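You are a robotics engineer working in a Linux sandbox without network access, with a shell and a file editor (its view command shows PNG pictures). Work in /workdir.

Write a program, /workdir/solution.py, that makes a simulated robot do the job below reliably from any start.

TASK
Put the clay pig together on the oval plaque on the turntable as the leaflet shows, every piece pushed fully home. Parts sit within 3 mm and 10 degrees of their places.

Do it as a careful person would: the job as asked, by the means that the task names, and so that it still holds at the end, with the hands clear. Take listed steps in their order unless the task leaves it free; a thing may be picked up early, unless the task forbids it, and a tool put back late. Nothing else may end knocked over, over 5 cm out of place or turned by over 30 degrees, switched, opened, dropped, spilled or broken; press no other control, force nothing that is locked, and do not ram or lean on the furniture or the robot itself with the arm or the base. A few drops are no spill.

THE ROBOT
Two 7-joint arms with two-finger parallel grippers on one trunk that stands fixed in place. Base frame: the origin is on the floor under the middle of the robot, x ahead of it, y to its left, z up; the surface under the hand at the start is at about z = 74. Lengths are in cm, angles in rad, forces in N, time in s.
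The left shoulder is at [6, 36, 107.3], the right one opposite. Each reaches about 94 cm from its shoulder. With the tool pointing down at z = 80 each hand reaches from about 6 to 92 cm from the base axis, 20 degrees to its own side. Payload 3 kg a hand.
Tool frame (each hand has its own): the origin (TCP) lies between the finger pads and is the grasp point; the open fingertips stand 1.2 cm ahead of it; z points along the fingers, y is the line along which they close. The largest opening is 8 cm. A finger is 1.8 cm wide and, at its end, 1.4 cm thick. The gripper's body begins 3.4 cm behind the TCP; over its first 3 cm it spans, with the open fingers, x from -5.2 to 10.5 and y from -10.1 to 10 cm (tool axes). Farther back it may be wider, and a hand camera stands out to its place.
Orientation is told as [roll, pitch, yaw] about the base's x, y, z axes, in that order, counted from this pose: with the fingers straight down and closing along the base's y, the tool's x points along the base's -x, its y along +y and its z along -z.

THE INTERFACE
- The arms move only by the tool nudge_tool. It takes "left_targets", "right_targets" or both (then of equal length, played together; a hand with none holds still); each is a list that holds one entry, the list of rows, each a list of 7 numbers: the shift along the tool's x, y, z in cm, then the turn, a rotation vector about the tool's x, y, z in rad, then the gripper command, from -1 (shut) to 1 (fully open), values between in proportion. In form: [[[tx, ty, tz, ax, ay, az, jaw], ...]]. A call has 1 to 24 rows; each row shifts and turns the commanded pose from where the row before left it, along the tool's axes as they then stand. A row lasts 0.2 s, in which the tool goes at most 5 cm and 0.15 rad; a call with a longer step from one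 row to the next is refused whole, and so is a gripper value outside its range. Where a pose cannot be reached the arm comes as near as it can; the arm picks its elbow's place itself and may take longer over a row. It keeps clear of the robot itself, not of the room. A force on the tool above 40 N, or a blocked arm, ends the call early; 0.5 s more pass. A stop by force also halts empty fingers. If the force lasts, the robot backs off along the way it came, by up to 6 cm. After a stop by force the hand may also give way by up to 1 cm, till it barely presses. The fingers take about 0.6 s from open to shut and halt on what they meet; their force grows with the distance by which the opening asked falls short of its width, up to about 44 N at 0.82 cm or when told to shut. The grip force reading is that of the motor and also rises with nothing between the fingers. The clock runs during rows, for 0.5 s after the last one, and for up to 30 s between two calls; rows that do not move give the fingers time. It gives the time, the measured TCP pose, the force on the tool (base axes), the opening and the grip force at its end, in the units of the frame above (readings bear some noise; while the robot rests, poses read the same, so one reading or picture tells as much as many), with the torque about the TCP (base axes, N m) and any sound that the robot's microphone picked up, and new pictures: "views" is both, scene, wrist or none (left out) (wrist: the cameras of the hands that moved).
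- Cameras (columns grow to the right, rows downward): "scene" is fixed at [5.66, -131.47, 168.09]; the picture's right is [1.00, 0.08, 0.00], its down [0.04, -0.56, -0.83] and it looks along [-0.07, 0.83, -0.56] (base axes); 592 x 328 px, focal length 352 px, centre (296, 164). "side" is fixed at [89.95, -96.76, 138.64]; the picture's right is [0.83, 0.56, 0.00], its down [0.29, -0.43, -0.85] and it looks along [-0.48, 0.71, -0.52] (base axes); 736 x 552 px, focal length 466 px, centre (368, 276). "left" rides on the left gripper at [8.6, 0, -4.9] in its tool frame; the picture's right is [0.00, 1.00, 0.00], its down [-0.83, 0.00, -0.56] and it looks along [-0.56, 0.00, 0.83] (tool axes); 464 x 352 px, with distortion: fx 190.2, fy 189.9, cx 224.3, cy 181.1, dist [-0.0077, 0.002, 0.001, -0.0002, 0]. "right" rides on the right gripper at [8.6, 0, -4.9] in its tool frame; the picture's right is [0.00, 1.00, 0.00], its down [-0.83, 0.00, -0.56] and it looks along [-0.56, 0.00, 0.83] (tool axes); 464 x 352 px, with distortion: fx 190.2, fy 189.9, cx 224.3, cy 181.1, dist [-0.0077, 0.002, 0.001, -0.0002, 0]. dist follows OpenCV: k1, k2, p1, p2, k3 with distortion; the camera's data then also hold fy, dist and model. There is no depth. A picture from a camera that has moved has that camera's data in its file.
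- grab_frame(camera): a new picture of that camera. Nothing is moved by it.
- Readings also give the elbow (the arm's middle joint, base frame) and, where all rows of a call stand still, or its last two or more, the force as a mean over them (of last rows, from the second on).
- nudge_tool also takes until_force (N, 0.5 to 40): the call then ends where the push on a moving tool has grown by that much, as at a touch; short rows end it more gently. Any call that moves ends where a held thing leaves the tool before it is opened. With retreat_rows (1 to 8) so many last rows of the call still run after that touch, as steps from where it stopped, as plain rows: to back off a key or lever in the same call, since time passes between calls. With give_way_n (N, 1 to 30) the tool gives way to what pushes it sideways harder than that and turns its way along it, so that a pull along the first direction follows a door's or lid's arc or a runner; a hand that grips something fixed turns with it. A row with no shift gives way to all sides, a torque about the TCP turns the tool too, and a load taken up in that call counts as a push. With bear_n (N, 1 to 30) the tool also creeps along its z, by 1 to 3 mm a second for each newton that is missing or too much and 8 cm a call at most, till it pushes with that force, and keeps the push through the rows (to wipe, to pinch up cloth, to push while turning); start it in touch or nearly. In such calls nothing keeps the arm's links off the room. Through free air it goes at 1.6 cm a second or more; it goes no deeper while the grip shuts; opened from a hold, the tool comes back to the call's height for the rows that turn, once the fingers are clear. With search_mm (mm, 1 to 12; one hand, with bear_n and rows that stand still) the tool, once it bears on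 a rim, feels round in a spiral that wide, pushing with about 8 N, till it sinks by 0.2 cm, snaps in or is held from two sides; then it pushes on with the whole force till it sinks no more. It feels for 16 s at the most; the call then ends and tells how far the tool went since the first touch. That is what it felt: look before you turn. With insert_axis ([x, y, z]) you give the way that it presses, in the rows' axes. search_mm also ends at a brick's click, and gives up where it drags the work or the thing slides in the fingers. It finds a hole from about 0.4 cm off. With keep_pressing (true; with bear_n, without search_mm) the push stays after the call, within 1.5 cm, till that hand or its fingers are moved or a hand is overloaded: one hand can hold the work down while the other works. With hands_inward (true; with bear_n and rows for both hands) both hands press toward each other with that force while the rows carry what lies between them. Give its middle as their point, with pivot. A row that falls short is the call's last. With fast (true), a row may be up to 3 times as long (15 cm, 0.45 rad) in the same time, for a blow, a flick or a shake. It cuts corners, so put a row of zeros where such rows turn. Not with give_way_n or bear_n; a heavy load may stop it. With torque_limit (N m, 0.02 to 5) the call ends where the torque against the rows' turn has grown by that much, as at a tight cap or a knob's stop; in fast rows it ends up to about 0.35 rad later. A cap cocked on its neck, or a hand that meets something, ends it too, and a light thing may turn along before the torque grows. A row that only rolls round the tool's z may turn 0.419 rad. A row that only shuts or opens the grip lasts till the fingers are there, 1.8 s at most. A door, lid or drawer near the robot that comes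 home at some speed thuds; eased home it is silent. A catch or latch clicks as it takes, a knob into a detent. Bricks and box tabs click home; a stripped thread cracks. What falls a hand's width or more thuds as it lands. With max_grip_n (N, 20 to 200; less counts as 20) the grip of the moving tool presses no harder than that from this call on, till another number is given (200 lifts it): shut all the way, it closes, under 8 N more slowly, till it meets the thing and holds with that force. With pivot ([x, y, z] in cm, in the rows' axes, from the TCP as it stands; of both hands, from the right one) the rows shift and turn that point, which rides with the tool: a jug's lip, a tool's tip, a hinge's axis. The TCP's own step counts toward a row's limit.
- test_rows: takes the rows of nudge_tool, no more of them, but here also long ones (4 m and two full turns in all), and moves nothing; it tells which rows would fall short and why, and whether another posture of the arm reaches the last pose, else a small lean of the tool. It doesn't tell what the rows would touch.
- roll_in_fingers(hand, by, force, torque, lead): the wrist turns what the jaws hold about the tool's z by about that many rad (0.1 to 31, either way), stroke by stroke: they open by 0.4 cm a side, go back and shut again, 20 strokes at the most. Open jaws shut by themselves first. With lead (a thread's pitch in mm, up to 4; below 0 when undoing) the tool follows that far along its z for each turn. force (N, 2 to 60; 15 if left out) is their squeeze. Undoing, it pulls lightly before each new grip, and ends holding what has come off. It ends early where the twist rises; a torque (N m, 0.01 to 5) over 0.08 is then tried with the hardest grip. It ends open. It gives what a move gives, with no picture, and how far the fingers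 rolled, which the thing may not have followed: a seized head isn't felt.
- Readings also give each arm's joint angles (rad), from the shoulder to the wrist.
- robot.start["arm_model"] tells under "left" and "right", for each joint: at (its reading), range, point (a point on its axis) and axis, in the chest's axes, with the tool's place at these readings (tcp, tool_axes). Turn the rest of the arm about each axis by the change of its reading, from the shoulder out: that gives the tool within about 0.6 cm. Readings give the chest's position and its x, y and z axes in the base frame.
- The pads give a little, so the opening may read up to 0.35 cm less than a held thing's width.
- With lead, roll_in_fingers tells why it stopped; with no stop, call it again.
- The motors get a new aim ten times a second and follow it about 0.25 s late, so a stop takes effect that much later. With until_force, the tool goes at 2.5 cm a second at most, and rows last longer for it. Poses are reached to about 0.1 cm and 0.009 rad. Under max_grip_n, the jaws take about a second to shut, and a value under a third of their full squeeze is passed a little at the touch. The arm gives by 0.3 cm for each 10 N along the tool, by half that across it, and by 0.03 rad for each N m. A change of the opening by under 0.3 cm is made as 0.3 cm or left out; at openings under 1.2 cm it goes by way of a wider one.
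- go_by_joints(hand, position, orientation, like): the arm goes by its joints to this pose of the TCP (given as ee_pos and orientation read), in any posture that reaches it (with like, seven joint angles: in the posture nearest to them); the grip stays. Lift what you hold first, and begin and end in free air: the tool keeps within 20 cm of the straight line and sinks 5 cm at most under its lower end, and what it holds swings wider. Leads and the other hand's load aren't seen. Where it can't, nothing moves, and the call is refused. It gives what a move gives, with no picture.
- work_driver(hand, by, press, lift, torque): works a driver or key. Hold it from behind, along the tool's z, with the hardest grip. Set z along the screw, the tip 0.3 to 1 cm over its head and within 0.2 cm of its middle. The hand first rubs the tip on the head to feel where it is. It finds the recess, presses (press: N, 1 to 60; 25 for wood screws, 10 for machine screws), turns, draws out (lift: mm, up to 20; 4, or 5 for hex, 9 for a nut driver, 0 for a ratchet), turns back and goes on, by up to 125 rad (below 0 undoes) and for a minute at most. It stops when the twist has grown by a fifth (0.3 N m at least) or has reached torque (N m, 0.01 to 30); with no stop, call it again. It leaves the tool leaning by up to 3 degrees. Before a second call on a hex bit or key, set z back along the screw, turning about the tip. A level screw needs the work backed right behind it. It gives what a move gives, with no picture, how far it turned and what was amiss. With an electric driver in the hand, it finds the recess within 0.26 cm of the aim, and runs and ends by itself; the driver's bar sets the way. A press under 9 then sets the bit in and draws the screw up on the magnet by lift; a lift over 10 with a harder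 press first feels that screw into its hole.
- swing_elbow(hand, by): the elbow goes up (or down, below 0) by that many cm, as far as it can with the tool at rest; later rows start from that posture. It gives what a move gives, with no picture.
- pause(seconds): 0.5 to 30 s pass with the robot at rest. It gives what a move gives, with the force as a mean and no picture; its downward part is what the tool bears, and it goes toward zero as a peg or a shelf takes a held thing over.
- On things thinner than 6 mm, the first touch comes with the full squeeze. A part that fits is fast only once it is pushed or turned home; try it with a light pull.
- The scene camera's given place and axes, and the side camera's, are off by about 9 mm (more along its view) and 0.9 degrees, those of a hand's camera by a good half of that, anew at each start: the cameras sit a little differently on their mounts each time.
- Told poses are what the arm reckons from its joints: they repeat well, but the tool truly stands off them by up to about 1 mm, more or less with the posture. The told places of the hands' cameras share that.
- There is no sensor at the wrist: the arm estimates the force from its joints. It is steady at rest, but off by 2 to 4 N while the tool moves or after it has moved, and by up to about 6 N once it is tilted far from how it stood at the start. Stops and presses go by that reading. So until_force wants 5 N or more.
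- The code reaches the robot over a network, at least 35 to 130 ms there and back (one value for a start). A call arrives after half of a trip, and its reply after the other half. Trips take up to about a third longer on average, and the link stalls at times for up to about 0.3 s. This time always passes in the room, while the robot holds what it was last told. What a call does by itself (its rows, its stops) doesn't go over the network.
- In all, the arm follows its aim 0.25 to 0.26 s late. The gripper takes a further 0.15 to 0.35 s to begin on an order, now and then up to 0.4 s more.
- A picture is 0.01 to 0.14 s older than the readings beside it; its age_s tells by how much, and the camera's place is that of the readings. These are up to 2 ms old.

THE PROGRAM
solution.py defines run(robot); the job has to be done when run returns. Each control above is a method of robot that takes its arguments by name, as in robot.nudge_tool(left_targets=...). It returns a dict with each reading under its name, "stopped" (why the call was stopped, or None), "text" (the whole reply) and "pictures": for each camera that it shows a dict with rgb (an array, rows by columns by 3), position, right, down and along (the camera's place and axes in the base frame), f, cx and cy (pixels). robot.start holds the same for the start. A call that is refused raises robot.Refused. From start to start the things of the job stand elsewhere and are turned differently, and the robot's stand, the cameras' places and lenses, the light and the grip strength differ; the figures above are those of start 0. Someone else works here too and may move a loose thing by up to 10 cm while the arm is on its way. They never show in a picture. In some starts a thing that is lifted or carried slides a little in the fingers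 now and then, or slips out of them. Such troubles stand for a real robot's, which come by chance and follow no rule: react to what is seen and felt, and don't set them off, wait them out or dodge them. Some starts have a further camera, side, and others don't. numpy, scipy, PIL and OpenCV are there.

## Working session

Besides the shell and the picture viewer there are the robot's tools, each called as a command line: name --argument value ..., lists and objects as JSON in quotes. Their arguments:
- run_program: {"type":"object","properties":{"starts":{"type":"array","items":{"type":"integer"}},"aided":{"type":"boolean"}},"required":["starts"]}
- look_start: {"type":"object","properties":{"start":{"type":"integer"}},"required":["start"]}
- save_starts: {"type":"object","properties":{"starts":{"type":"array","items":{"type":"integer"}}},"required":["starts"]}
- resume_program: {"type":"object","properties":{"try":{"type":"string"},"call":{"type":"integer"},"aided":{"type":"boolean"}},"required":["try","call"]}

Start 0 reads:
t: 0.0
left_ee_pos: [47.64, 28.99, 113.76]
left_orientation: [0.0, 0.0, 0.0]
left_force: [0.0, 0.0, 0.0]
left_moment: [0.0, 0.0, 0.0]
left_finger_gap: 8.01
left_gripper_force: 0.1
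left_joint angles: [0.063, -0.428, 0.091, 2.337, 0.04, 1.232, 0.131]
left_elbow: [0.32, 35.59, 139.5]
right_ee_pos: [52.58, -14.84, 112.64]
right_orientation: [0.0, 0.0, 0.0]
right_force: [0.0, 0.0, 0.0]
right_moment: [0.0, 0.0, 0.0]
right_finger_gap: 8.01
right_gripper_force: 0.0
right_joint angles: [0.323, -0.145, 0.099, 2.091, 0.016, 1.196, 0.415]
right_elbow: [9.11, -34.09, 139.78]
chest position: [0.01, 0.01, 107.3]
chest axes: [[1.0, 0.0, 0.0], [0.0, 1.0, 0.0], [0.0, 0.0, 1.0]]
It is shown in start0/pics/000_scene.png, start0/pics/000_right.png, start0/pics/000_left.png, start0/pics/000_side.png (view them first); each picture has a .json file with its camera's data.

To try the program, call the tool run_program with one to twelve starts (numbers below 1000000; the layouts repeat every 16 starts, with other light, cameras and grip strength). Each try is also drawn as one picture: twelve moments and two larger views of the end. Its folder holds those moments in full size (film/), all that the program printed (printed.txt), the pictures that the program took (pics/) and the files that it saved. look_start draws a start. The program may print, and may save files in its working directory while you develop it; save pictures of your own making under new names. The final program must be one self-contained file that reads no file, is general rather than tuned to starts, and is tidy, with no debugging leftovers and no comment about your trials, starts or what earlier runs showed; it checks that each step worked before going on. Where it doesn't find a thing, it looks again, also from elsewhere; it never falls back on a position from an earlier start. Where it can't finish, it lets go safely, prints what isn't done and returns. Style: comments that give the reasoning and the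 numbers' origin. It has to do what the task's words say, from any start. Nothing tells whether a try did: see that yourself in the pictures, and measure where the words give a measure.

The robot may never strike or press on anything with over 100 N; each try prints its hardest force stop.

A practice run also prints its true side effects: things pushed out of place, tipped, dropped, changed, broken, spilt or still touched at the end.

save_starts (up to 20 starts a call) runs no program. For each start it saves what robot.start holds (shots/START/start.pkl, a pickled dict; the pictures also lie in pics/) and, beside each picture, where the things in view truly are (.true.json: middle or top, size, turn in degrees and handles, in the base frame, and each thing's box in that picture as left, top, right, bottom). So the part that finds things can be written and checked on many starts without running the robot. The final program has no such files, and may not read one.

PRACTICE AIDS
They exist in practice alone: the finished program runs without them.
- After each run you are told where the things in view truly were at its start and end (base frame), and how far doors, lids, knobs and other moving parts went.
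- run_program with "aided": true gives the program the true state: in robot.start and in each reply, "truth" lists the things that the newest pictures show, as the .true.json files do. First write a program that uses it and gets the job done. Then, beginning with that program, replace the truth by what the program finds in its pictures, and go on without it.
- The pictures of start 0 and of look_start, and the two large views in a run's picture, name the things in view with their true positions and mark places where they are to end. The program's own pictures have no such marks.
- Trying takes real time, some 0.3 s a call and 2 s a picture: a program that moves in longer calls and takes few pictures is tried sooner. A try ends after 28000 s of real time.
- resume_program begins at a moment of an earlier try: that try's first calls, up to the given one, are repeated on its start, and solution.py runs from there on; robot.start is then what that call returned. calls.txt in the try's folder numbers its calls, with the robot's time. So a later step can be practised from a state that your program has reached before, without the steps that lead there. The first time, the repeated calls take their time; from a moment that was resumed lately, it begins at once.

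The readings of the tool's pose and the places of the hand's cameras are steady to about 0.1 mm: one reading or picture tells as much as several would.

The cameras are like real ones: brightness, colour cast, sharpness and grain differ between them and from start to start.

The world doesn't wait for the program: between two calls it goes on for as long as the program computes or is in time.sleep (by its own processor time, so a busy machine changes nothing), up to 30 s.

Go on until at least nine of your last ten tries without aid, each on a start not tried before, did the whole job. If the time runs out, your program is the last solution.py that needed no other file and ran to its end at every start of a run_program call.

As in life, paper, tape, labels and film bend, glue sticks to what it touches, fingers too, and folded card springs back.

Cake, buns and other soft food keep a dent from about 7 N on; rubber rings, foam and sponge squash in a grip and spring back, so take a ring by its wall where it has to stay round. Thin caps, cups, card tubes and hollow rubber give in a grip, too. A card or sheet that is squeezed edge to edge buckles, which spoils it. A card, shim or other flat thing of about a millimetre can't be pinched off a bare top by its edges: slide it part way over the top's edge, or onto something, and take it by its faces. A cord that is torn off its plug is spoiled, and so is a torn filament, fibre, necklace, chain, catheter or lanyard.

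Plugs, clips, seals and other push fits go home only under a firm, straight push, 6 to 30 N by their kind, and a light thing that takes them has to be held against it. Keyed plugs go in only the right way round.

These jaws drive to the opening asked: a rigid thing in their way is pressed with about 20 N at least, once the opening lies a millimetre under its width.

```bash
cd /workdir; ls -laR . | head -50; for f in start0/pics/*.json; do echo $f; cat $f; echo; done; nproc; free -g; python3 -c "import cv2, scipy, numpy; print(cv2.__version__, scipy.__version__, numpy.__version__)"; python3 --version
```

```text
.:
total 16
drwxr-xr-x  4 agent agent 4096 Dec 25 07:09 .
drwxr-xr-x 22 root  root  4096 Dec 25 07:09 ..
drwxr-xr-x  2 agent agent 4096 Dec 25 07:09 pics
drwxr-xr-x  3 agent agent 4096 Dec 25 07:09 start0

./pics:
total 8
drwxr-xr-x 2 agent agent 4096 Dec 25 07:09 .
drwxr-xr-x 4 agent agent 4096 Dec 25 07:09 ..

./start0:
total 12
drwxr-xr-x 3 agent agent 4096 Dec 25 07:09 .
drwxr-xr-x 4 agent agent 4096 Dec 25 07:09 ..
drwxr-xr-x 2 agent agent 4096 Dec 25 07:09 pics

./start0/pics:
total 1624
drwxr-xr-x 2 agent agent   4096 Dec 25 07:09 .
drwxr-xr-x 3 agent agent   4096 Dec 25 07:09 ..
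-rw-r--r-- 1 agent agent    265 Jan  1  1970 000_left.json
-rw-r--r-- 1 agent agent 229681 Jan  1  1970 000_left.png
-rw-r--r-- 1 agent agent    272 Jan  1  1970 000_right.json
-rw-r--r-- 1 agent agent 236700 Jan  1  1970 000_right.png
-rw-r--r-- 1 agent agent    195 Jan  1  1970 000_scene.json
-rw-r--r-- 1 agent agent 410113 Jan  1  1970 000_scene.png
-rw-r--r-- 1 agent agent    196 Jan  1  1970 000_side.json
-rw-r--r-- 1 agent agent 751939 Jan  1  1970 000_side.png
start0/pics/000_left.json
{"position": [39.16, 29.03, 118.69], "right": [-0.0006, 1.0, 0.001], "down": [0.8262, 0.0, 0.5633], "along": [0.5634, 0.0011, -0.8262], "f": 190.2, "cx": 224.3, "cy": 181.1, "fy": 189.9, "dist": [-0.0077, 0.002, 0.001, -0.0002, 0], "model": "radial", "age_s": 0.05}
start0/pics/000_right.json
{"position": [43.96, -14.87, 117.46], "right": [-0.0007, 1.0, 0.0022], "down": [0.8264, -0.0008, 0.5631], "along": [0.5631, 0.0022, -0.8264], "f": 190.2, "cx": 224.3, "cy": 181.1, "fy": 189.9, "dist": [-0.0077, 0.002, 0.001, -0.0002, 0], "model": "radial", "age_s": 0.051}
start0/pics/000_scene.json
{"position": [5.66, -131.47, 168.09], "right": [0.9968, 0.0799, 0.0], "down": [0.0447, -0.5572, -0.8292], "along": [-0.0663, 0.8265, -0.559], "f": 351.8, "cx": 296.0, "cy": 164.0, "age_s": 0.069}
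start0/pics/000_side.json
{"position": [89.95, -96.76, 138.64], "right": [0.8277, 0.5611, 0.0], "down": [0.2914, -0.4299, -0.8545], "along": [-0.4795, 0.7073, -0.5194], "f": 466.3, "cx": 368.0, "cy": 276.0, "age_s": 0.073}
2
               total        used        free      shared  buff/cache   available
Mem:               3           0           3           0           0           3
Swap:              0           0           0
4.12.0 1.16.1 2.3.5
Python 3.13.15
```

View /workdir/start0/pics/000_scene.png

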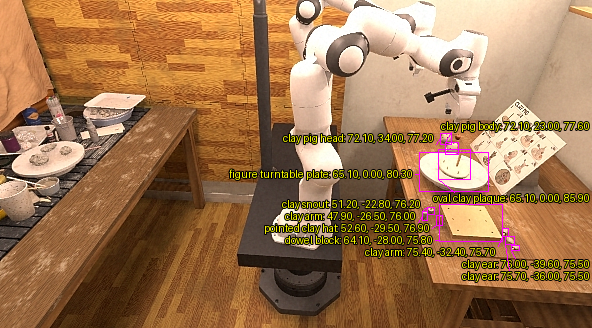

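View /workdir/start0/pics/000_right.png

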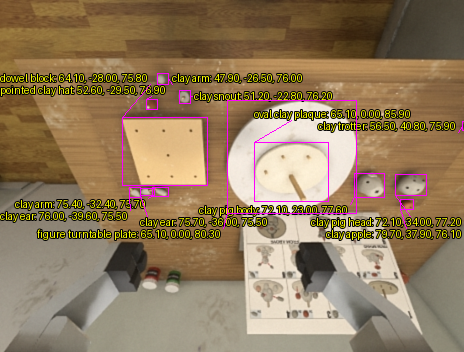

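View /workdir/start0/pics/000_left.png

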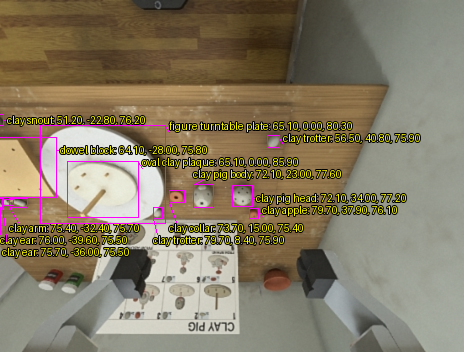

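View /workdir/start0/pics/000_side.png

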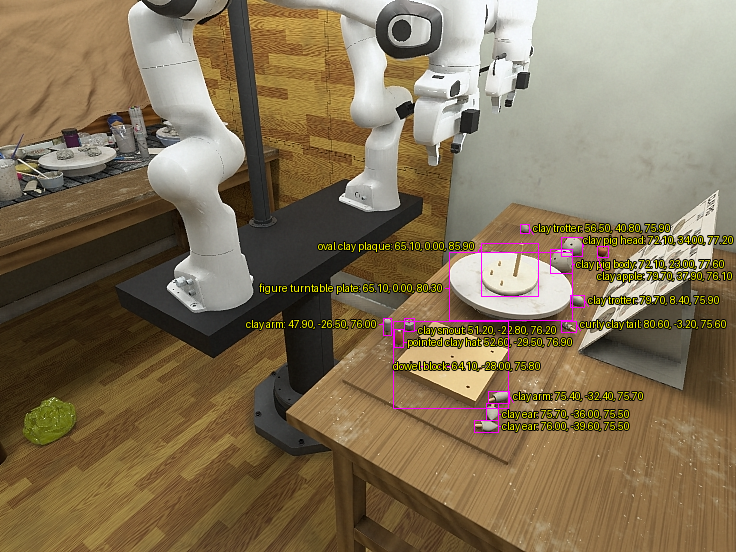

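save_starts --starts '[0,1,2,3,4,5,6,7,8,9,10,11,12,13,14,15]'

```text
shots/0: start.pkl, pics/000_scene.true.json, pics/000_right.true.json, pics/000_left.true.json, pics/000_side.true.json
shots/1: start.pkl, pics/000_scene.true.json, pics/000_right.true.json, pics/000_left.true.json, pics/000_side.true.json
shots/2: start.pkl, pics/000_scene.true.json, pics/000_right.true.json, pics/000_left.true.json, pics/000_side.true.json
shots/3: start.pkl, pics/000_scene.true.json, pics/000_right.true.json, pics/000_left.true.json, pics/000_side.true.json
shots/4: start.pkl, pics/000_scene.true.json, pics/000_right.true.json, pics/000_left.true.json, pics/000_side.true.json
shots/5: start.pkl, pics/000_scene.true.json, pics/000_right.true.json, pics/000_left.true.json, pics/000_side.true.json
shots/6: start.pkl, pics/000_scene.true.json, pics/000_right.true.json, pics/000_left.true.json, pics/000_side.true.json
shots/7: start.pkl, pics/000_scene.true.json, pics/000_right.true.json, pics/000_left.true.json, pics/000_side.true.json
shots/8: start.pkl, pics/000_scene.true.json, pics/000_right.true.json, pics/000_left.true.json, pics/000_side.true.json
shots/9: start.pkl, pics/000_scene.true.json, pics/000_right.true.json, pics/000_left.true.json, pics/000_side.true.json
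shots/10: start.pkl, pics/000_scene.true.json, pics/000_right.true.json, pics/000_left.true.json, pics/000_side.true.json
shots/11: start.pkl, pics/000_scene.true.json, pics/000_right.true.json, pics/000_left.true.json, pics/000_side.true.json
shots/12: start.pkl, pics/000_scene.true.json, pics/000_right.true.json, pics/000_left.true.json, pics/000_side.true.json
shots/13: start.pkl, pics/000_scene.true.json, pics/000_right.true.json, pics/000_left.true.json, pics/000_side.true.json
shots/14: start.pkl, pics/000_scene.true.json, pics/000_right.true.json, pics/000_left.true.json, pics/000_side.true.json
shots/15: start.pkl, pics/000_scene.true.json, pics/000_right.true.json, pics/000_left.true.json, pics/000_side.true.json
```

```bash
cd /workdir; ls -R shots/0; cat shots/0/pics/000_side.true.json; echo; python3 -c "
import pickle
s=pickle.load(open('shots/0/start.pkl','rb'))
for k,v in s.items():
    if k=='pictures':
        for c,p in v.items(): print(c,{a:(b if a!='rgb' else b.shape) for a,b in p.items()})
    else: print(k,':',v)
"
```

```text
shots/0:
pics
start.pkl

shots/0/pics:
000_left.json
000_left.png
000_left.true.json
000_right.json
000_right.png
000_right.true.json
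000_scene.json
000_scene.png
000_scene.true.json
000_side.json
000_side.png
000_side.true.json
{"time_s": 0.0, "things": [{"name": "clay arm", "centre": [47.9, -26.5, 76.0], "size": [1.6, 1.6, 4.1], "yaw": -102.0, "tilt": 0, "foot_top_z": [74.0, 78.1], "box": [383, 318, 391, 335]}, {"name": "clay arm", "centre": [75.4, -32.4, 75.7], "size": [1.6, 1.6, 4.1], "yaw": 146.0, "tilt": 89, "foot_top_z": [74.9, 76.5], "box": [488, 391, 509, 403]}, {"name": "curly clay tail", "centre": [80.6, -3.2, 75.6], "size": [1.4, 1.4, 3.5], "yaw": -109.0, "tilt": 90, "foot_top_z": [74.9, 76.3], "box": [561, 321, 576, 332]}, {"name": "clay pig body", "centre": [72.1, 23.0, 77.6], "size": [5.5, 5.4, 5.5], "yaw": -90.0, "tilt": 0, "foot_top_z": [74.9, 80.4], "box": [550, 249, 572, 273]}, {"name": "clay collar", "centre": [73.7, 15.0, 75.4], "size": [4.0, 4.0, 1.1], "yaw": 116.0, "tilt": 0, "foot_top_z": [74.9, 76.0]}, {"name": "clay snout", "centre": [51.2, -22.8, 76.2], "size": [2.2, 2.2, 2.7], "yaw": 179.0, "tilt": 180, "foot_top_z": [74.9, 77.6], "box": [404, 318, 414, 331]}, {"name": "pointed clay hat", "centre": [52.6, -29.5, 76.9], "size": [1.8, 1.8, 4.1], "yaw": -30.0, "tilt": 0, "foot_top_z": [74.9, 79.0], "box": [394, 329, 403, 347]}, {"name": "clay ear", "centre": [76.0, -39.6, 75.5], "size": [2.1, 1.2, 3.9], "yaw": 124.0, "tilt": 90, "foot_top_z": [74.9, 76.1], "box": [474, 420, 498, 432]}, {"name": "clay ear", "centre": [75.7, -36.0, 75.5], "size": [2.1, 1.2, 3.9], "yaw": 17.0, "tilt": 90, "foot_top_z": [74.9, 76.1], "box": [486, 403, 498, 420]}, {"name": "clay pig head", "centre": [72.1, 34.0, 77.2], "size": [5.3, 5.2, 4.6], "yaw": -90.0, "tilt": 0, "foot_top_z": [74.9, 79.5], "box": [561, 237, 582, 256]}, {"name": "clay trotter", "centre": [56.5, 40.8, 75.9], "size": [2.3, 3.1, 2.1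], "yaw": 61.0, "tilt": 0, "foot_top_z": [74.9, 77.0], "box": [520, 224, 529, 233]}, {"name": "clay trotter", "centre": [79.7, 8.4, 75.9], "size": [2.3, 3.1, 2.1], "yaw": -107.0, "tilt": 0, "foot_top_z": [74.9, 77.0], "box": [570, 295, 584, 307]}, {"name": "clay apple", "centre": [79.7, 37.9, 76.1], "size": [2.6, 2.6, 2.4], "yaw": 115.0, "tilt": 0, "foot_top_z": [74.9, 77.3], "box": [597, 246, 608, 257]}, {"name": "oval clay plaque", "centre": [65.1, 0.0, 85.9], "size": [15.9, 12.4, 10.0], "yaw": -90.0, "tilt": 0, "foot_top_z": [80.9, 90.9], "box": [481, 243, 538, 296]}, {"name": "figure turntable plate", "centre": [65.1, 0.0, 80.3], "handles": [[79.0, 0.0, 80.3]], "moves": "turns", "axis": [0.0, 0.0, 1.0], "pivot": [65.1, 0.0, 74.9], "now": 0.0, "shut_open": [0.0, 360.0], "box": [449, 252, 572, 320]}, {"name": "dowel block", "centre": [64.1, -28.0, 75.8], "size": [17.0, 17.0, 1.8], "yaw": -90.0, "tilt": 0, "foot_top_z": [74.9, 76.7], "box": [393, 321, 508, 408]}]}
stopped : None
text : t: 0.0
left_ee_pos: [47.64, 28.99, 113.76]
left_orientation: [0.0, 0.0, 0.0]
left_force: [0.0, 0.0, 0.0]
left_moment: [0.0, 0.0, 0.0]
left_finger_gap: 8.01
left_gripper_force: 0.1
left_joint angles: [0.063, -0.428, 0.091, 2.337, 0.04, 1.232, 0.131]
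left_elbow: [0.32, 35.59, 139.5]
right_ee_pos: [52.58, -14.84, 112.64]
right_orientation: [0.0, 0.0, 0.0]
right_force: [0.0, 0.0, 0.0]
right_moment: [0.0, 0.0, 0.0]
right_finger_gap: 8.01
right_gripper_force: 0.0
right_joint angles: [0.323, -0.145, 0.099, 2.091, 0.016, 1.196, 0.415]
right_elbow: [9.11, -34.09, 139.78]
chest position: [0.01, 0.01, 107.3]
chest axes: [[1.0, 0.0, 0.0], [0.0, 1.0, 0.0], [0.0, 0.0, 1.0]]
t : 0.0
left_ee_pos : [47.64, 28.99, 113.76]
left_orientation : [0.0, 0.0, 0.0]
left_force : [0.0, 0.0, 0.0]
left_moment : [0.0, 0.0, 0.0]
left_finger_gap : 8.01
left_gripper_force : 0.1
left_joint angles : [0.063, -0.428, 0.091, 2.337, 0.04, 1.232, 0.131]
left_elbow : [0.32, 35.59, 139.5]
right_ee_pos : [52.58, -14.84, 112.64]
right_orientation : [0.0, 0.0, 0.0]
right_force : [0.0, 0.0, 0.0]
right_moment : [0.0, 0.0, 0.0]
right_finger_gap : 8.01
right_gripper_force : 0.0
right_joint angles : [0.323, -0.145, 0.099, 2.091, 0.016, 1.196, 0.415]
right_elbow : [9.11, -34.09, 139.78]
chest position : [0.01, 0.01, 107.3]
chest axes : [[1.0, 0.0, 0.0], [0.0, 1.0, 0.0], [0.0, 0.0, 1.0]]
scene {'position': array([   5.66, -131.47,  168.09]), 'right': array([0.9968, 0.0799, 0.    ]), 'down': array([ 0.0447, -0.5572, -0.8292]), 'along': array([-0.0663,  0.8265, -0.559 ]), 'f': 351.8, 'cx': 296.0, 'cy': 164.0, 'age_s': 0.069, 'rgb': (328, 592, 3)}
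right {'position': array([ 43.96, -14.87, 117.46]), 'right': array([-7.0e-04,  1.0e+00,  2.2e-03]), 'down': array([ 8.264e-01, -8.000e-04,  5.631e-01]), 'along': array([ 0.5631,  0.0022, -0.8264]), 'f': 190.2, 'cx': 224.3, 'cy': 181.1, 'fy': 189.9, 'dist': array([-0.0077,  0.002 ,  0.001 , -0.0002,  0.    ]), 'model': 'radial', 'age_s': 0.051, 'rgb': (352, 464, 3)}
left {'position': array([ 39.16,  29.03, 118.69]), 'right': array([-6.e-04,  1.e+00,  1.e-03]), 'down': array([0.8262, 0.    , 0.5633]), 'along': array([ 0.5634,  0.0011, -0.8262]), 'f': 190.2, 'cx': 224.3, 'cy': 181.1, 'fy': 189.9, 'dist': array([-0.0077,  0.002 ,  0.001 , -0.0002,  0.    ]), 'model': 'radial', 'age_s': 0.05, 'rgb': (352, 464, 3)}
side {'position': array([ 89.95, -96.76, 138.64]), 'right': array([0.8277, 0.5611, 0.    ]), 'down': array([ 0.2914, -0.4299, -0.8545]), 'along': array([-0.4795,  0.7073, -0.5194]), 'f': 466.3, 'cx': 368.0, 'cy': 276.0, 'age_s': 0.073, 'rgb': (552, 736, 3)}
arm_model : {'left': {'at': [0.06283, -0.42795, 0.09076, 2.33665, 0.04067, 1.23133, 0.1316], 'range': [[-2.86234, 2.86234], [-1.72788, 1.72788], [-2.86234, 2.86234], [0.10472, 3.03687], [-2.86234, 2.86234], [-0.57596, 3.12414], [-3.64774, 2.07694]], 'point': [[6.0, 36.0, 0.0], [6.0, 36.0, 0.0], [-7.09, 36.82, 28.75], [0.32, 35.61, 32.16], [38.9, 30.15, 27.16], [38.9, 30.15, 27.16], [47.62, 28.99, 16.46]], 'axis': [[0.0, 0.0, -1.0], [0.0628, 0.998, 0.0], [0.4142, -0.0261, -0.9098], [0.1447, 0.9888, 0.0376], [-0.9349, 0.1242, 0.3326], [0.1315, 0.9913, -0.0007], [-0.0003, 0.0007, 1.0]], 'slides': [False, False, False, False, False, False, False], 'tcp': [47.63, 28.98, 6.46], 'tool_axes': [[-1.0, 0.0002, -0.0003], [0.0002, 1.0, -0.0007], [0.0003, -0.0007, -1.0]]}, 'right': {'at': [0.32219, -0.14556, 0.09913, 2.09143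, 0.01606, 1.19503, 0.41469], 'range': [[-2.86234, 2.86234], [-1.72788, 1.72788], [-2.86234, 2.86234], [0.10472, 3.03687], [-2.86234, 2.86234], [-0.57596, 3.12414], [-3.64774, 2.07694]], 'point': [[6.0, -36.0, 0.0], [6.0, -36.0, 0.0], [1.65, -37.45, 31.27], [9.1, -34.11, 32.46], [44.51, -18.39, 26.04], [44.51, -18.39, 26.04], [52.57, -14.84, 15.34]], 'axis': [[0.0, 0.0, 1.0], [-0.3166, 0.9486, 0.0], [-0.1376, -0.0459, 0.9894], [-0.4078, 0.9129, -0.0143], [0.8515, 0.3746, -0.3669], [-0.4025, 0.9154, 0.0005], [-0.0001, 0.0005, -1.0]], 'slides': [False, False, False, False, False, False, False], 'tcp': [52.57, -14.83, 5.34], 'tool_axes': [[-1.0, 0.0004, 0.0001], [0.0004, 1.0, 0.0005], [-0.0001, 0.0005, -1.0]]}}
```

```bash
cd /workdir; cat > tool_truth.py <<'E'
import json,glob,sys
def truth(s):
    out={}
    for f in sorted(glob.glob(f'/workdir/shots/{s}/pics/*.true.json')):
        for t in json.load(open(f))['things']:
            out[(t['name'],tuple(t['centre']))]=t
    return [out[k] for k in sorted(out)]
if __name__=='__main__':
  for s in sys.argv[1:]:
    print('---',s)
    for t in truth(s):
        print(f"{t['name'][:22]:22s}",t['centre'],t.get('size'),t.get('yaw'),t.get('tilt'),t.get('foot_top_z'), t.get('now',''))
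E
python3 tool_truth.py 0 1 2 3 4 5; ls shots/*/pics/*side.png
```

```text
--- 0
clay apple             [79.7, 37.9, 76.1] [2.6, 2.6, 2.4] 115.0 0 [74.9, 77.3] 
clay arm               [47.9, -26.5, 76.0] [1.6, 1.6, 4.1] -102.0 0 [74.0, 78.1] 
clay arm               [75.4, -32.4, 75.7] [1.6, 1.6, 4.1] 146.0 89 [74.9, 76.5] 
clay collar            [73.7, 15.0, 75.4] [4.0, 4.0, 1.1] 116.0 0 [74.9, 76.0] 
clay ear               [75.7, -36.0, 75.5] [2.1, 1.2, 3.9] 17.0 90 [74.9, 76.1] 
clay ear               [76.0, -39.6, 75.5] [2.1, 1.2, 3.9] 124.0 90 [74.9, 76.1] 
clay pig body          [72.1, 23.0, 77.6] [5.5, 5.4, 5.5] -90.0 0 [74.9, 80.4] 
clay pig head          [72.1, 34.0, 77.2] [5.3, 5.2, 4.6] -90.0 0 [74.9, 79.5] 
clay snout             [51.2, -22.8, 76.2] [2.2, 2.2, 2.7] 179.0 180 [74.9, 77.6] 
clay trotter           [56.5, 40.8, 75.9] [2.3, 3.1, 2.1] 61.0 0 [74.9, 77.0] 
clay trotter           [79.7, 8.4, 75.9] [2.3, 3.1, 2.1] -107.0 0 [74.9, 77.0] 
curly clay tail        [80.6, -3.2, 75.6] [1.4, 1.4, 3.5] -109.0 90 [74.9, 76.3] 
dowel block            [64.1, -28.0, 75.8] [17.0, 17.0, 1.8] -90.0 0 [74.9, 76.7] 
figure turntable plate [65.1, 0.0, 80.3] None None None None 0.0
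oval clay plaque       [65.1, 0.0, 85.9] [15.9, 12.4, 10.0] -90.0 0 [80.9, 90.9] 
pointed clay hat       [52.6, -29.5, 76.9] [1.8, 1.8, 4.1] -30.0 0 [74.9, 79.0] 
--- 1
clay apple             [56.1, 28.5, 76.1] [2.6, 2.6, 2.4] 143.0 0 [74.9, 77.3] 
clay arm               [37.9, -29.8, 76.0] [1.6, 1.6, 4.1] -118.0 0 [74.0, 78.1] 
clay arm               [38.2, -18.0, 76.0] [1.6, 1.6, 4.1] 19.0 0 [74.0, 78.1] 
clay collar            [41.4, 19.0, 75.4] [4.0, 4.0, 1.1] 174.0 0 [74.9, 76.0] 
clay ear               [55.5, -51.2, 75.5] [2.1, 1.2, 3.9] 56.0 90 [74.9, 76.1] 
clay ear               [67.2, -32.0, 75.5] [2.1, 1.2, 3.9] -85.0 90 [74.9, 76.1] 
clay pig body          [62.1, 13.0, 77.6] [5.5, 5.4, 5.5] -90.0 0 [74.9, 80.4] 
clay pig head          [62.1, 24.0, 77.2] [5.3, 5.2, 4.6] -90.0 0 [74.9, 79.5] 
clay snout             [43.8, -26.4, 76.2] [2.2, 2.2, 2.7] 65.0 0 [74.9, 77.6] 
clay trotter           [36.0, 9.1, 75.1] [2.3, 3.1, 2.1] -150.0 148 [73.6, 76.6] 
clay trotter           [50.6, 18.6, 75.9] [2.3, 3.1, 2.1] -37.0 0 [74.9, 77.0] 
curly clay tail        [66.0, -35.6, 75.6] [1.4, 1.4, 3.5] 40.0 90 [74.9, 76.3] 
figure turntable       [55.1, -10.0, 77.1] [17.9, 17.9, 4.4] -90.0 0 [74.9, 79.3] 
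figure turntable plate [55.1, -10.0, 80.3] None None None None 0.0
oval clay plaque       [55.1, -10.0, 85.9] [15.9, 12.4, 10.0] -90.0 0 [80.9, 90.9] 
pointed clay hat       [66.3, -27.9, 76.9] [1.8, 1.8, 4.1] 149.0 0 [74.9, 79.0] 
--- 2
clay apple             [51.2, 7.3, 76.1] [2.6, 2.6, 2.4] 84.0 0 [74.9, 77.3] 
clay arm               [48.0, -47.8, 75.7] [1.6, 1.6, 4.1] -158.0 89 [74.9, 76.5] 
clay arm               [72.7, -40.6, 75.7] [1.6, 1.6, 4.1] -25.0 89 [74.9, 76.5] 
clay collar            [56.3, 27.9, 75.4] [4.0, 4.0, 1.1] -29.0 0 [74.9, 76.0] 
clay ear               [47.7, -43.5, 75.5] [2.1, 1.2, 3.9] -86.0 90 [74.9, 76.1] 
clay ear               [49.1, -33.6, 75.5] [2.1, 1.2, 3.9] 16.0 90 [74.9, 76.1] 
clay pig body          [67.1, 13.0, 77.6] [5.5, 5.4, 5.5] -90.0 0 [74.9, 80.4] 
clay pig head          [67.1, 24.0, 77.2] [5.3, 5.2, 4.6] -90.0 0 [74.9, 79.5] 
clay snout             [52.9, -53.3, 76.2] [2.2, 2.2, 2.7] -116.0 0 [74.9, 77.6] 
clay trotter           [74.5, 6.1, 75.9] [2.3, 3.1, 2.1] -65.0 0 [74.9, 77.0] 
clay trotter           [80.4, 16.8, 75.0] [2.3, 3.1, 2.1] -1.0 180 [74.0, 76.1] 
curly clay tail        [44.8, -44.5, 75.6] [1.4, 1.4, 3.5] -175.0 90 [74.6, 76.5] 
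dowel block            [59.1, -38.0, 75.8] [17.0, 17.0, 1.8] -90.0 0 [74.9, 76.7] 
figure turntable plate [60.1, -10.0, 80.3] None None None None 0.0
oval clay plaque       [60.1, -10.0, 85.9] [15.9, 12.4, 10.0] -90.0 0 [80.9, 90.9] 
pointed clay hat       [70.2, -44.8, 76.9] [1.8, 1.8, 4.1] 39.0 0 [74.9, 79.0] 
--- 3
clay apple             [50.8, 7.3, 76.1] [2.6, 2.6, 2.4] 6.0 0 [74.9, 77.3] 
clay arm               [60.9, -50.3, 75.7] [1.6, 1.6, 4.1] 77.0 89 [74.9, 76.5] 
clay arm               [62.5, -27.0, 75.7] [1.6, 1.6, 4.1] -61.0 89 [74.9, 76.5] 
clay collar            [52.5, 28.9, 75.4] [4.0, 4.0, 1.1] -89.0 0 [74.9, 76.0] 
clay ear               [47.0, -33.3, 75.5] [2.1, 1.2, 3.9] -83.0 90 [74.9, 76.1] 
clay ear               [73.3, -27.4, 75.5] [2.1, 1.2, 3.9] 13.0 90 [74.9, 76.1] 
clay pig body          [67.1, 13.0, 77.6] [5.5, 5.4, 5.5] -90.0 0 [74.9, 80.4] 
clay pig head          [67.1, 24.0, 77.2] [5.3, 5.2, 4.6] -90.0 0 [74.9, 79.5] 
clay snout             [56.2, -52.4, 76.2] [2.2, 2.2, 2.7] 110.0 0 [74.9, 77.6] 
clay trotter           [76.5, 20.6, 75.9] [2.3, 3.1, 2.1] -24.0 0 [74.9, 77.0] 
clay trotter           [82.1, 5.0, 75.2] [2.3, 3.1, 2.1] 115.0 90 [74.0, 76.3] 
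curly clay tail        [68.1, -49.9, 75.6] [1.4, 1.4, 3.5] 161.0 90 [74.9, 76.3] 
dowel block            [59.1, -38.0, 75.8] [17.0, 17.0, 1.8] -90.0 0 [74.9, 76.7] 
figure turntable plate [60.1, -10.0, 80.3] None None None None 0.0
oval clay plaque       [60.1, -10.0, 85.9] [15.9, 12.4, 10.0] -90.0 0 [80.9, 90.9] 
pointed clay hat       [47.7, -25.9, 76.9] [1.8, 1.8, 4.1] 38.0 0 [74.9, 79.0] 
--- 4
clay apple             [55.5, 18.5, 76.1] [2.6, 2.6, 2.4] 72.0 0 [74.9, 77.3] 
clay arm               [58.3, -26.4, 75.7] [1.6, 1.6, 4.1] 98.0 89 [74.9, 76.5] 
clay arm               [85.0, -22.2, 75.7] [1.6, 1.6, 4.1] 12.0 89 [74.9, 76.5] 
clay collar            [85.0, 16.1, 75.4] [4.0, 4.0, 1.1] -140.0 0 [74.9, 76.0] 
clay ear               [69.3, -36.5, 75.5] [2.1, 1.2, 3.9] -31.0 90 [74.9, 76.1] 
clay ear               [87.1, -15.3, 75.9] [2.1, 1.2, 3.9] 33.0 0 [74.0, 77.9] 
clay pig body          [77.1, 28.0, 77.6] [5.5, 5.4, 5.5] -90.0 0 [74.9, 80.4] 
clay pig head          [77.1, 39.0, 77.2] [5.3, 5.2, 4.6] -90.0 0 [74.9, 79.5] 
clay snout             [87.0, 1.1, 75.3] [2.2, 2.2, 2.7] -32.0 0 [74.0, 76.7] 
clay trotter           [62.7, 37.2, 75.9] [2.3, 3.1, 2.1] -116.0 0 [74.9, 77.0] 
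clay trotter           [65.0, 32.4, 75.9] [2.3, 3.1, 2.1] -169.0 0 [74.9, 77.0] 
curly clay tail        [83.0, -26.7, 75.6] [1.4, 1.4, 3.5] -39.0 90 [74.9, 76.3] 
dowel block            [69.1, -23.0, 75.8] [17.0, 17.0, 1.8] -90.0 0 [74.9, 76.7] 
figure turntable plate [70.1, 5.0, 80.3] None None None None 0.0
oval clay plaque       [70.1, 5.0, 85.9] [15.9, 12.4, 10.0] -90.0 0 [80.9, 90.9] 
pointed clay hat       [79.7, -17.5, 76.9] [1.8, 1.8, 4.1] -99.0 0 [74.9, 79.0] 
--- 5
clay apple             [64.9, 14.7, 76.1] [2.6, 2.6, 2.4] 0.0 0 [74.9, 77.3] 
clay arm               [54.7, -53.1, 75.7] [1.6, 1.6, 4.1] -68.0 89 [74.9, 76.5] 
clay arm               [68.2, -53.4, 75.7] [1.6, 1.6, 4.1] 14.0 89 [74.9, 76.5] 
clay collar            [57.0, 24.9, 75.4] [4.0, 4.0, 1.1] 60.0 0 [74.9, 76.0] 
clay ear               [54.3, -33.1, 75.5] [2.1, 1.2, 3.9] -6.0 90 [74.9, 76.1] 
clay ear               [74.9, -31.4, 75.5] [2.1, 1.2, 3.9] 117.0 90 [74.9, 76.1] 
clay pig body          [72.1, 13.0, 77.6] [5.5, 5.4, 5.5] -90.0 0 [74.9, 80.4] 
clay pig head          [72.1, 24.0, 77.2] [5.3, 5.2, 4.6] -90.0 0 [74.9, 79.5] 
clay snout             [49.6, -25.9, 76.2] [2.2, 2.2, 2.7] 108.0 0 [74.9, 77.6] 
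clay trotter           [50.9, 4.0, 75.9] [2.3, 3.1, 2.1] 105.0 0 [74.9, 77.0] 
clay trotter           [75.9, 3.5, 75.9] [2.3, 3.1, 2.1] -151.0 0 [74.9, 77.0] 
curly clay tail        [76.5, -43.6, 75.6] [1.4, 1.4, 3.5] 20.0 90 [74.9, 76.3] 
dowel block            [64.1, -38.0, 75.8] [17.0, 17.0, 1.8] -90.0 0 [74.9, 76.7] 
figure turntable plate [65.1, -10.0, 80.3] None None None None -0.0
oval clay plaque       [65.1, -10.0, 85.9] [15.9, 12.4, 10.0] -90.0 0 [80.9, 90.9] 
pointed clay hat       [60.3, -50.1, 76.9] [1.8, 1.8, 4.1] 2.0 0 [74.9, 79.0] 
shots/0/pics/000_side.png
shots/1/pics/000_side.png
shots/10/pics/000_side.png
shots/11/pics/000_side.png
shots/12/pics/000_side.png
shots/13/pics/000_side.png
shots/14/pics/000_side.png
shots/15/pics/000_side.png
shots/2/pics/000_side.png
shots/3/pics/000_side.png
shots/4/pics/000_side.png
shots/5/pics/000_side.png
shots/6/pics/000_side.png
shots/7/pics/000_side.png
shots/8/pics/000_side.png
shots/9/pics/000_side.png
```

```bash
cd /workdir; mkdir -p v; python3 -c "
import cv2
a=cv2.imread('shots/0/pics/000_side.png')[170:470,330:736]
cv2.imwrite('v/a.png',cv2.resize(a,None,fx=3.5,fy=3.5,interpolation=cv2.INTER_CUBIC))
"
```

```text
(no output)
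```

View /workdir/v/a.png

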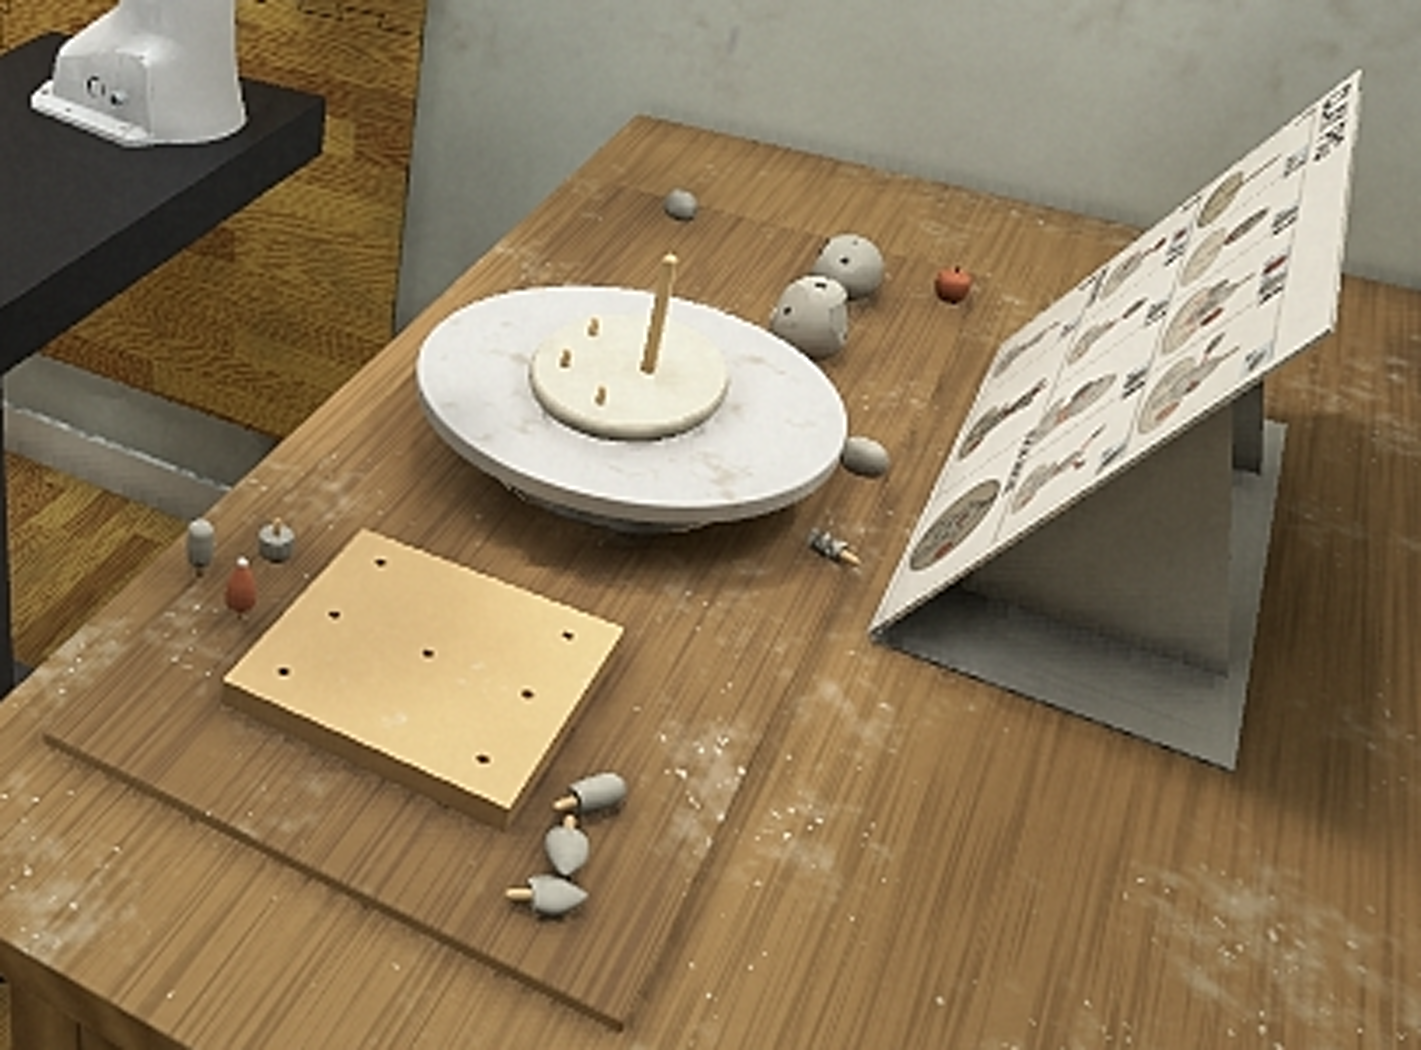

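```bash
cd /workdir; python3 - <<'E'
from tool_truth import truth
for s in range(6,16):
    print('---',s)
    for t in truth(s):
        n=t['name'].replace('clay ','').replace('figure ','')
        if n in('turntable','turntable plate'): continue
        print(f"{n[:12]}",*t['centre'],'y',int(t.get('yaw')),'t',t.get('tilt'),'f',t.get('foot_top_z')[0],end=' | ')
    print()
E
```

```text
--- 6
apple 49.7 32.2 76.1 y -108 t 0 f 74.9 | arm 71.0 -48.5 75.7 y -155 t 89 f 74.9 | arm 77.7 -24.5 75.7 y -74 t 89 f 74.9 | collar 49.4 18.0 75.4 y 58 t 0 f 74.9 | ear 53.4 -37.1 75.5 y 58 t 90 f 74.9 | ear 64.9 -48.6 75.5 y 15 t 90 f 74.9 | pig body 72.1 18.0 77.6 y -90 t 0 f 74.9 | pig head 72.1 29.0 77.2 y -90 t 0 f 74.9 | snout 68.7 -22.6 76.2 y -30 t 0 f 74.9 | trotter 50.0 26.2 75.9 y -55 t 0 f 74.9 | trotter 62.1 20.2 75.9 y -37 t 0 f 74.9 | curly tail 48.9 -22.3 75.6 y 23 t 90 f 74.9 | oval plaque 65.1 -5.0 85.9 y -90 t 0 f 80.9 | pointed hat 77.9 -37.3 76.9 y -14 t 0 f 74.9 | 
--- 7
apple 73.4 16.4 76.1 y 9 t 0 f 74.9 | arm 49.3 -15.7 75.7 y 2 t 89 f 74.9 | arm 49.5 -34.8 75.7 y -104 t 89 f 74.9 | collar 75.0 27.1 75.4 y -24 t 0 f 74.9 | ear 69.0 -16.1 75.5 y -179 t 90 f 74.9 | ear 70.7 -20.1 75.5 y -45 t 90 f 74.9 | pig body 67.1 28.0 77.6 y -90 t 0 f 74.9 | pig head 67.1 39.0 77.2 y -90 t 0 f 74.9 | snout 63.9 -10.0 76.2 y 56 t 0 f 74.9 | trotter 45.9 19.4 75.9 y 84 t 0 f 74.9 | trotter 54.4 45.4 75.9 y -126 t 0 f 74.9 | ware board 60.1 5.0 74.4 y -90 t 0 f 74.0 | oval plaque 60.1 5.0 85.9 y -90 t 0 f 80.9 | pointed hat 58.8 -13.4 76.9 y 176 t 0 f 74.9 | 
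--- 8
apple 47.7 10.2 76.1 y -70 t 0 f 74.9 | arm 68.7 -35.9 75.7 y 159 t 89 f 74.9 | arm 74.5 -40.8 75.7 y 177 t 89 f 74.9 | collar 66.8 33.5 75.4 y -36 t 0 f 74.9 | ear 52.5 -49.3 75.5 y -78 t 90 f 74.9 | ear 57.1 -50.5 75.5 y 107 t 90 f 74.9 | pig body 67.1 13.0 77.6 y -90 t 0 f 74.9 | pig head 67.1 24.0 77.2 y -90 t 0 f 74.9 | snout 59.5 -26.8 76.2 y -173 t 0 f 74.9 | trotter 45.5 0.1 75.9 y 37 t 0 f 74.9 | trotter 49.3 29.5 75.9 y 108 t 0 f 74.9 | curly tail 45.4 -30.4 75.6 y -40 t 90 f 74.9 | dowel block 59.1 -38.0 75.8 y -90 t 0 f 74.9 | oval plaque 60.1 -10.0 85.9 y -90 t 0 f 80.9 | pointed hat 70.3 -27.3 76.9 y -138 t 0 f 74.9 | 
--- 9
apple 72.2 2.4 76.1 y -13 t 0 f 74.9 | arm 46.2 -42.0 75.7 y -178 t 89 f 74.9 | arm 74.8 -33.6 75.7 y 156 t 89 f 74.9 | collar 43.9 21.4 75.4 y 159 t 0 f 74.9 | ear 53.3 -26.6 75.5 y -112 t 90 f 74.9 | ear 59.0 -48.3 75.5 y 148 t 90 f 74.9 | pig body 67.1 13.0 77.6 y -90 t 0 f 74.9 | pig head 67.1 24.0 77.2 y -90 t 0 f 74.9 | snout 51.3 -50.8 76.2 y -92 t 180 f 74.9 | trotter 42.7 8.9 75.6 y 96 t 31 f 73.8 | trotter 75.2 25.7 75.9 y -107 t 0 f 74.9 | curly tail 42.7 -40.1 75.7 y -139 t 0 f 74.0 | dowel block 59.1 -38.0 75.8 y -90 t 0 f 74.9 | oval plaque 60.1 -10.0 85.9 y -90 t 0 f 80.9 | pointed hat 69.4 -39.2 76.9 y 59 t 0 f 74.9 | 
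--- 10
apple 53.2 10.9 76.1 y -69 t 0 f 74.9 | arm 59.0 -47.6 75.7 y -9 t 89 f 74.9 | arm 74.1 -37.5 75.7 y -179 t 89 f 74.9 | collar 54.6 38.1 75.4 y 13 t 0 f 74.9 | ear 68.8 -24.9 75.5 y 38 t 90 f 74.9 | ear 75.9 -28.7 75.5 y -33 t 90 f 74.9 | pig body 67.1 18.0 77.6 y -90 t 0 f 74.9 | pig head 67.1 29.0 77.2 y -90 t 0 f 74.9 | snout 65.1 -46.8 76.2 y -18 t 0 f 74.9 | trotter 47.1 14.8 75.9 y -161 t 0 f 74.9 | trotter 66.9 11.1 75.9 y -127 t 0 f 74.9 | curly tail 73.9 -40.7 75.6 y -142 t 90 f 74.9 | dowel block 59.1 -33.0 75.8 y -90 t 0 f 74.9 | oval plaque 60.1 -5.0 85.9 y -90 t 0 f 80.9 | pointed hat 76.1 -21.5 76.9 y 75 t 0 f 74.9 | 
--- 11
apple 41.8 18.8 76.1 y -101 t 0 f 74.9 | arm 44.5 -37.7 75.7 y -79 t 89 f 74.9 | arm 59.0 -42.6 75.7 y 124 t 89 f 74.9 | collar 70.3 27.7 75.4 y -63 t 0 f 74.9 | ear 64.0 -17.3 75.5 y 152 t 90 f 74.9 | ear 71.2 -8.0 75.5 y -77 t 90 f 74.9 | pig body 62.1 23.0 77.6 y -90 t 0 f 74.9 | pig head 62.1 34.0 77.2 y -90 t 0 f 74.9 | snout 68.1 -13.2 76.2 y -16 t 0 f 74.9 | trotter 48.5 17.8 75.9 y 94 t 0 f 74.9 | trotter 68.3 40.3 75.9 y 147 t 0 f 74.9 | curly tail 63.5 -22.7 75.6 y 3 t 90 f 74.9 | dowel block 54.1 -28.0 75.8 y -90 t 0 f 74.9 | oval plaque 55.1 0.0 85.9 y -90 t 0 f 80.9 | pointed hat 42.0 -16.9 76.9 y -157 t 0 f 74.9 | 
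--- 12
apple 80.3 13.7 76.1 y 166 t 0 f 74.9 | arm 65.0 -47.8 75.7 y 6 t 89 f 74.9 | arm 75.6 -41.9 75.7 y 86 t 89 f 74.9 | collar 51.6 31.9 75.4 y -149 t 0 f 74.9 | ear 48.1 -30.9 75.9 y 66 t 0 f 74.0 | ear 52.8 -42.7 75.5 y 37 t 90 f 74.9 | pig body 72.1 18.0 77.6 y -90 t 0 f 74.9 | pig head 72.1 29.0 77.2 y -90 t 0 f 74.9 | snout 82.1 -27.0 75.3 y -49 t 0 f 74.0 | trotter 50.6 19.7 75.9 y -7 t 0 f 74.9 | trotter 79.3 19.2 75.9 y 150 t 0 f 74.9 | curly tail 51.7 -23.9 75.6 y 87 t 90 f 74.9 | dowel block 64.1 -33.0 75.8 y -90 t 0 f 74.9 | oval plaque 65.1 -5.0 85.9 y -90 t 0 f 80.9 | pointed hat 50.7 -36.8 76.9 y 168 t 0 f 74.9 | 
--- 13
apple 69.4 3.7 76.1 y 67 t 0 f 74.9 | arm 44.6 -50.2 75.7 y -83 t 89 f 74.9 | arm 66.7 -47.4 75.7 y -23 t 89 f 74.9 | collar 43.3 9.4 75.4 y 12 t 0 f 74.9 | ear 39.7 -31.9 75.5 y -147 t 90 f 74.9 | ear 50.5 -51.3 75.5 y 104 t 79 f 74.6 | pig body 62.1 13.0 77.6 y -90 t 0 f 74.9 | pig head 62.1 24.0 77.2 y -90 t 0 f 74.9 | snout 48.3 -50.6 76.5 y -129 t 160 f 74.7 | trotter 44.5 24.0 75.9 y 83 t 0 f 74.9 | trotter 45.8 17.1 75.9 y 40 t 0 f 74.9 | curly tail 38.8 -35.5 75.6 y 141 t 90 f 74.9 | dowel block 54.1 -38.0 75.8 y -90 t 0 f 74.9 | oval plaque 55.1 -10.0 85.9 y -90 t 0 f 80.9 | pointed hat 41.9 -39.0 75.8 y -56 t 106 f 74.0 | 
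--- 14
apple 62.8 37.2 76.1 y 14 t 0 f 74.9 | arm 52.1 -28.1 75.7 y -114 t 89 f 74.9 | arm 74.4 -29.4 75.7 y 154 t 89 f 74.9 | collar 49.8 22.3 75.4 y -115 t 0 f 74.9 | ear 52.9 -23.8 75.5 y 71 t 90 f 74.9 | ear 80.7 -6.2 75.5 y -79 t 90 f 74.9 | pig body 72.1 23.0 77.6 y -90 t 0 f 74.9 | pig head 72.1 34.0 77.2 y -90 t 0 f 74.9 | snout 50.1 -35.0 76.2 y -1 t 0 f 74.9 | trotter 58.9 24.5 75.9 y 144 t 0 f 74.9 | trotter 64.6 27.7 75.9 y 49 t 0 f 74.9 | curly tail 79.6 -32.9 75.6 y -29 t 90 f 74.9 | dowel block 64.1 -28.0 75.8 y -90 t 0 f 74.9 | oval plaque 65.1 0.0 85.9 y -90 t 0 f 80.9 | pointed hat 52.2 -19.0 75.8 y -103 t 106 f 74.0 | 
--- 15
apple 51.0 18.5 76.1 y -75 t 0 f 74.9 | arm 46.4 -29.5 75.7 y 75 t 89 f 74.9 | arm 60.3 -33.7 75.7 y 41 t 89 f 74.9 | collar 42.9 12.5 75.2 y 178 t 23 f 73.9 | ear 70.3 -36.6 75.5 y 45 t 90 f 74.9 | ear 72.5 -17.1 75.5 y -5 t 90 f 74.9 | pig body 67.1 28.0 77.6 y -90 t 0 f 74.9 | pig head 67.1 39.0 77.2 y -90 t 0 f 74.9 | snout 47.1 -17.1 76.2 y 133 t 0 f 74.9 | trotter 49.1 39.7 75.9 y -147 t 0 f 74.9 | trotter 67.6 20.4 75.9 y 101 t 0 f 74.9 | curly tail 55.2 -34.7 75.6 y 23 t 90 f 74.9 | dowel block 59.1 -23.0 75.8 y -90 t 0 f 74.9 | oval plaque 60.1 5.0 85.9 y -90 t 0 f 80.9 | pointed hat 70.7 -20.7 75.8 y 11 t 106 f 74.3 | 
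```

look_start --start 1

```text
t: 0.0
left_ee_pos: [49.2, 24.89, 109.45]
left_orientation: [0.0, -0.001, 0.002]
left_force: [0.0, 0.0, 0.0]
left_moment: [0.0, 0.0, 0.0]
left_finger_gap: 8.0
left_gripper_force: 0.1
left_joint angles: [0.119, -0.328, 0.124, 2.358, 0.044, 1.108, 0.218]
left_elbow: [3.51, 35.29, 139.9]
right_ee_pos: [52.46, -22.51, 110.67]
right_orientation: [0.0, 0.0, 0.0]
right_force: [0.0, 0.0, 0.0]
right_moment: [0.0, 0.0, 0.0]
right_finger_gap: 8.0
right_gripper_force: 0.0
right_joint angles: [0.133, -0.22, 0.141, 2.22, 0.033, 1.14, 0.257]
right_elbow: [6.89, -34.71, 139.89]
chest position: [0.01, 0.0, 107.31]
chest axes: [[1.0, 0.0, 0.0], [0.0, 1.0, 0.0], [0.0, 0.0, 1.0]]
pictures: runs/002_start1/pics/000_scene.png, runs/002_start1/pics/000_right.png, runs/002_start1/pics/000_left.png, runs/002_start1/pics/000_side.png
```

View /workdir/runs/002_start1/pics/000_side.png

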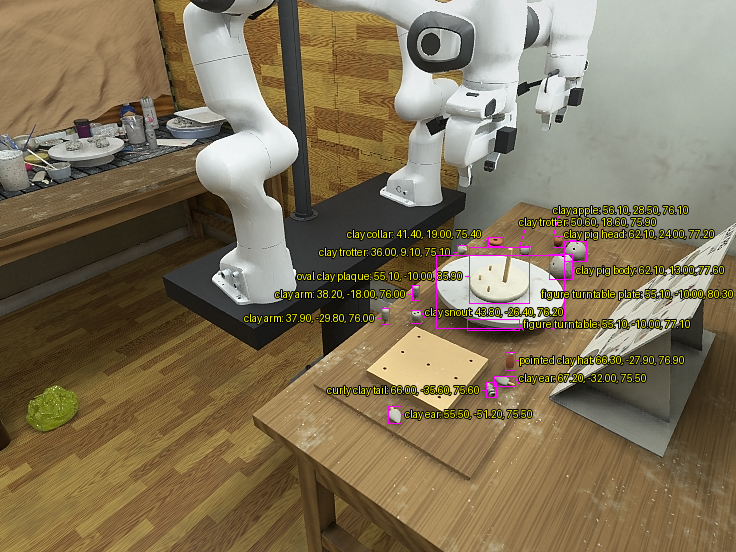

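```bash
cd /workdir; python3 - <<'E'
import cv2,numpy as np
ims=[]
for s in [1,2,3,4,5,6]:
    ims.append(cv2.imread(f'shots/{s}/pics/000_right.png'))
    print(ims[-1].shape)
cv2.imwrite('v/a.png',np.vstack([np.hstack(ims[:3]),np.hstack(ims[3:])]))
E
```

```text
(352, 464, 3)
(352, 464, 3)
(352, 464, 3)
(352, 464, 3)
(352, 464, 3)
(352, 464, 3)
```

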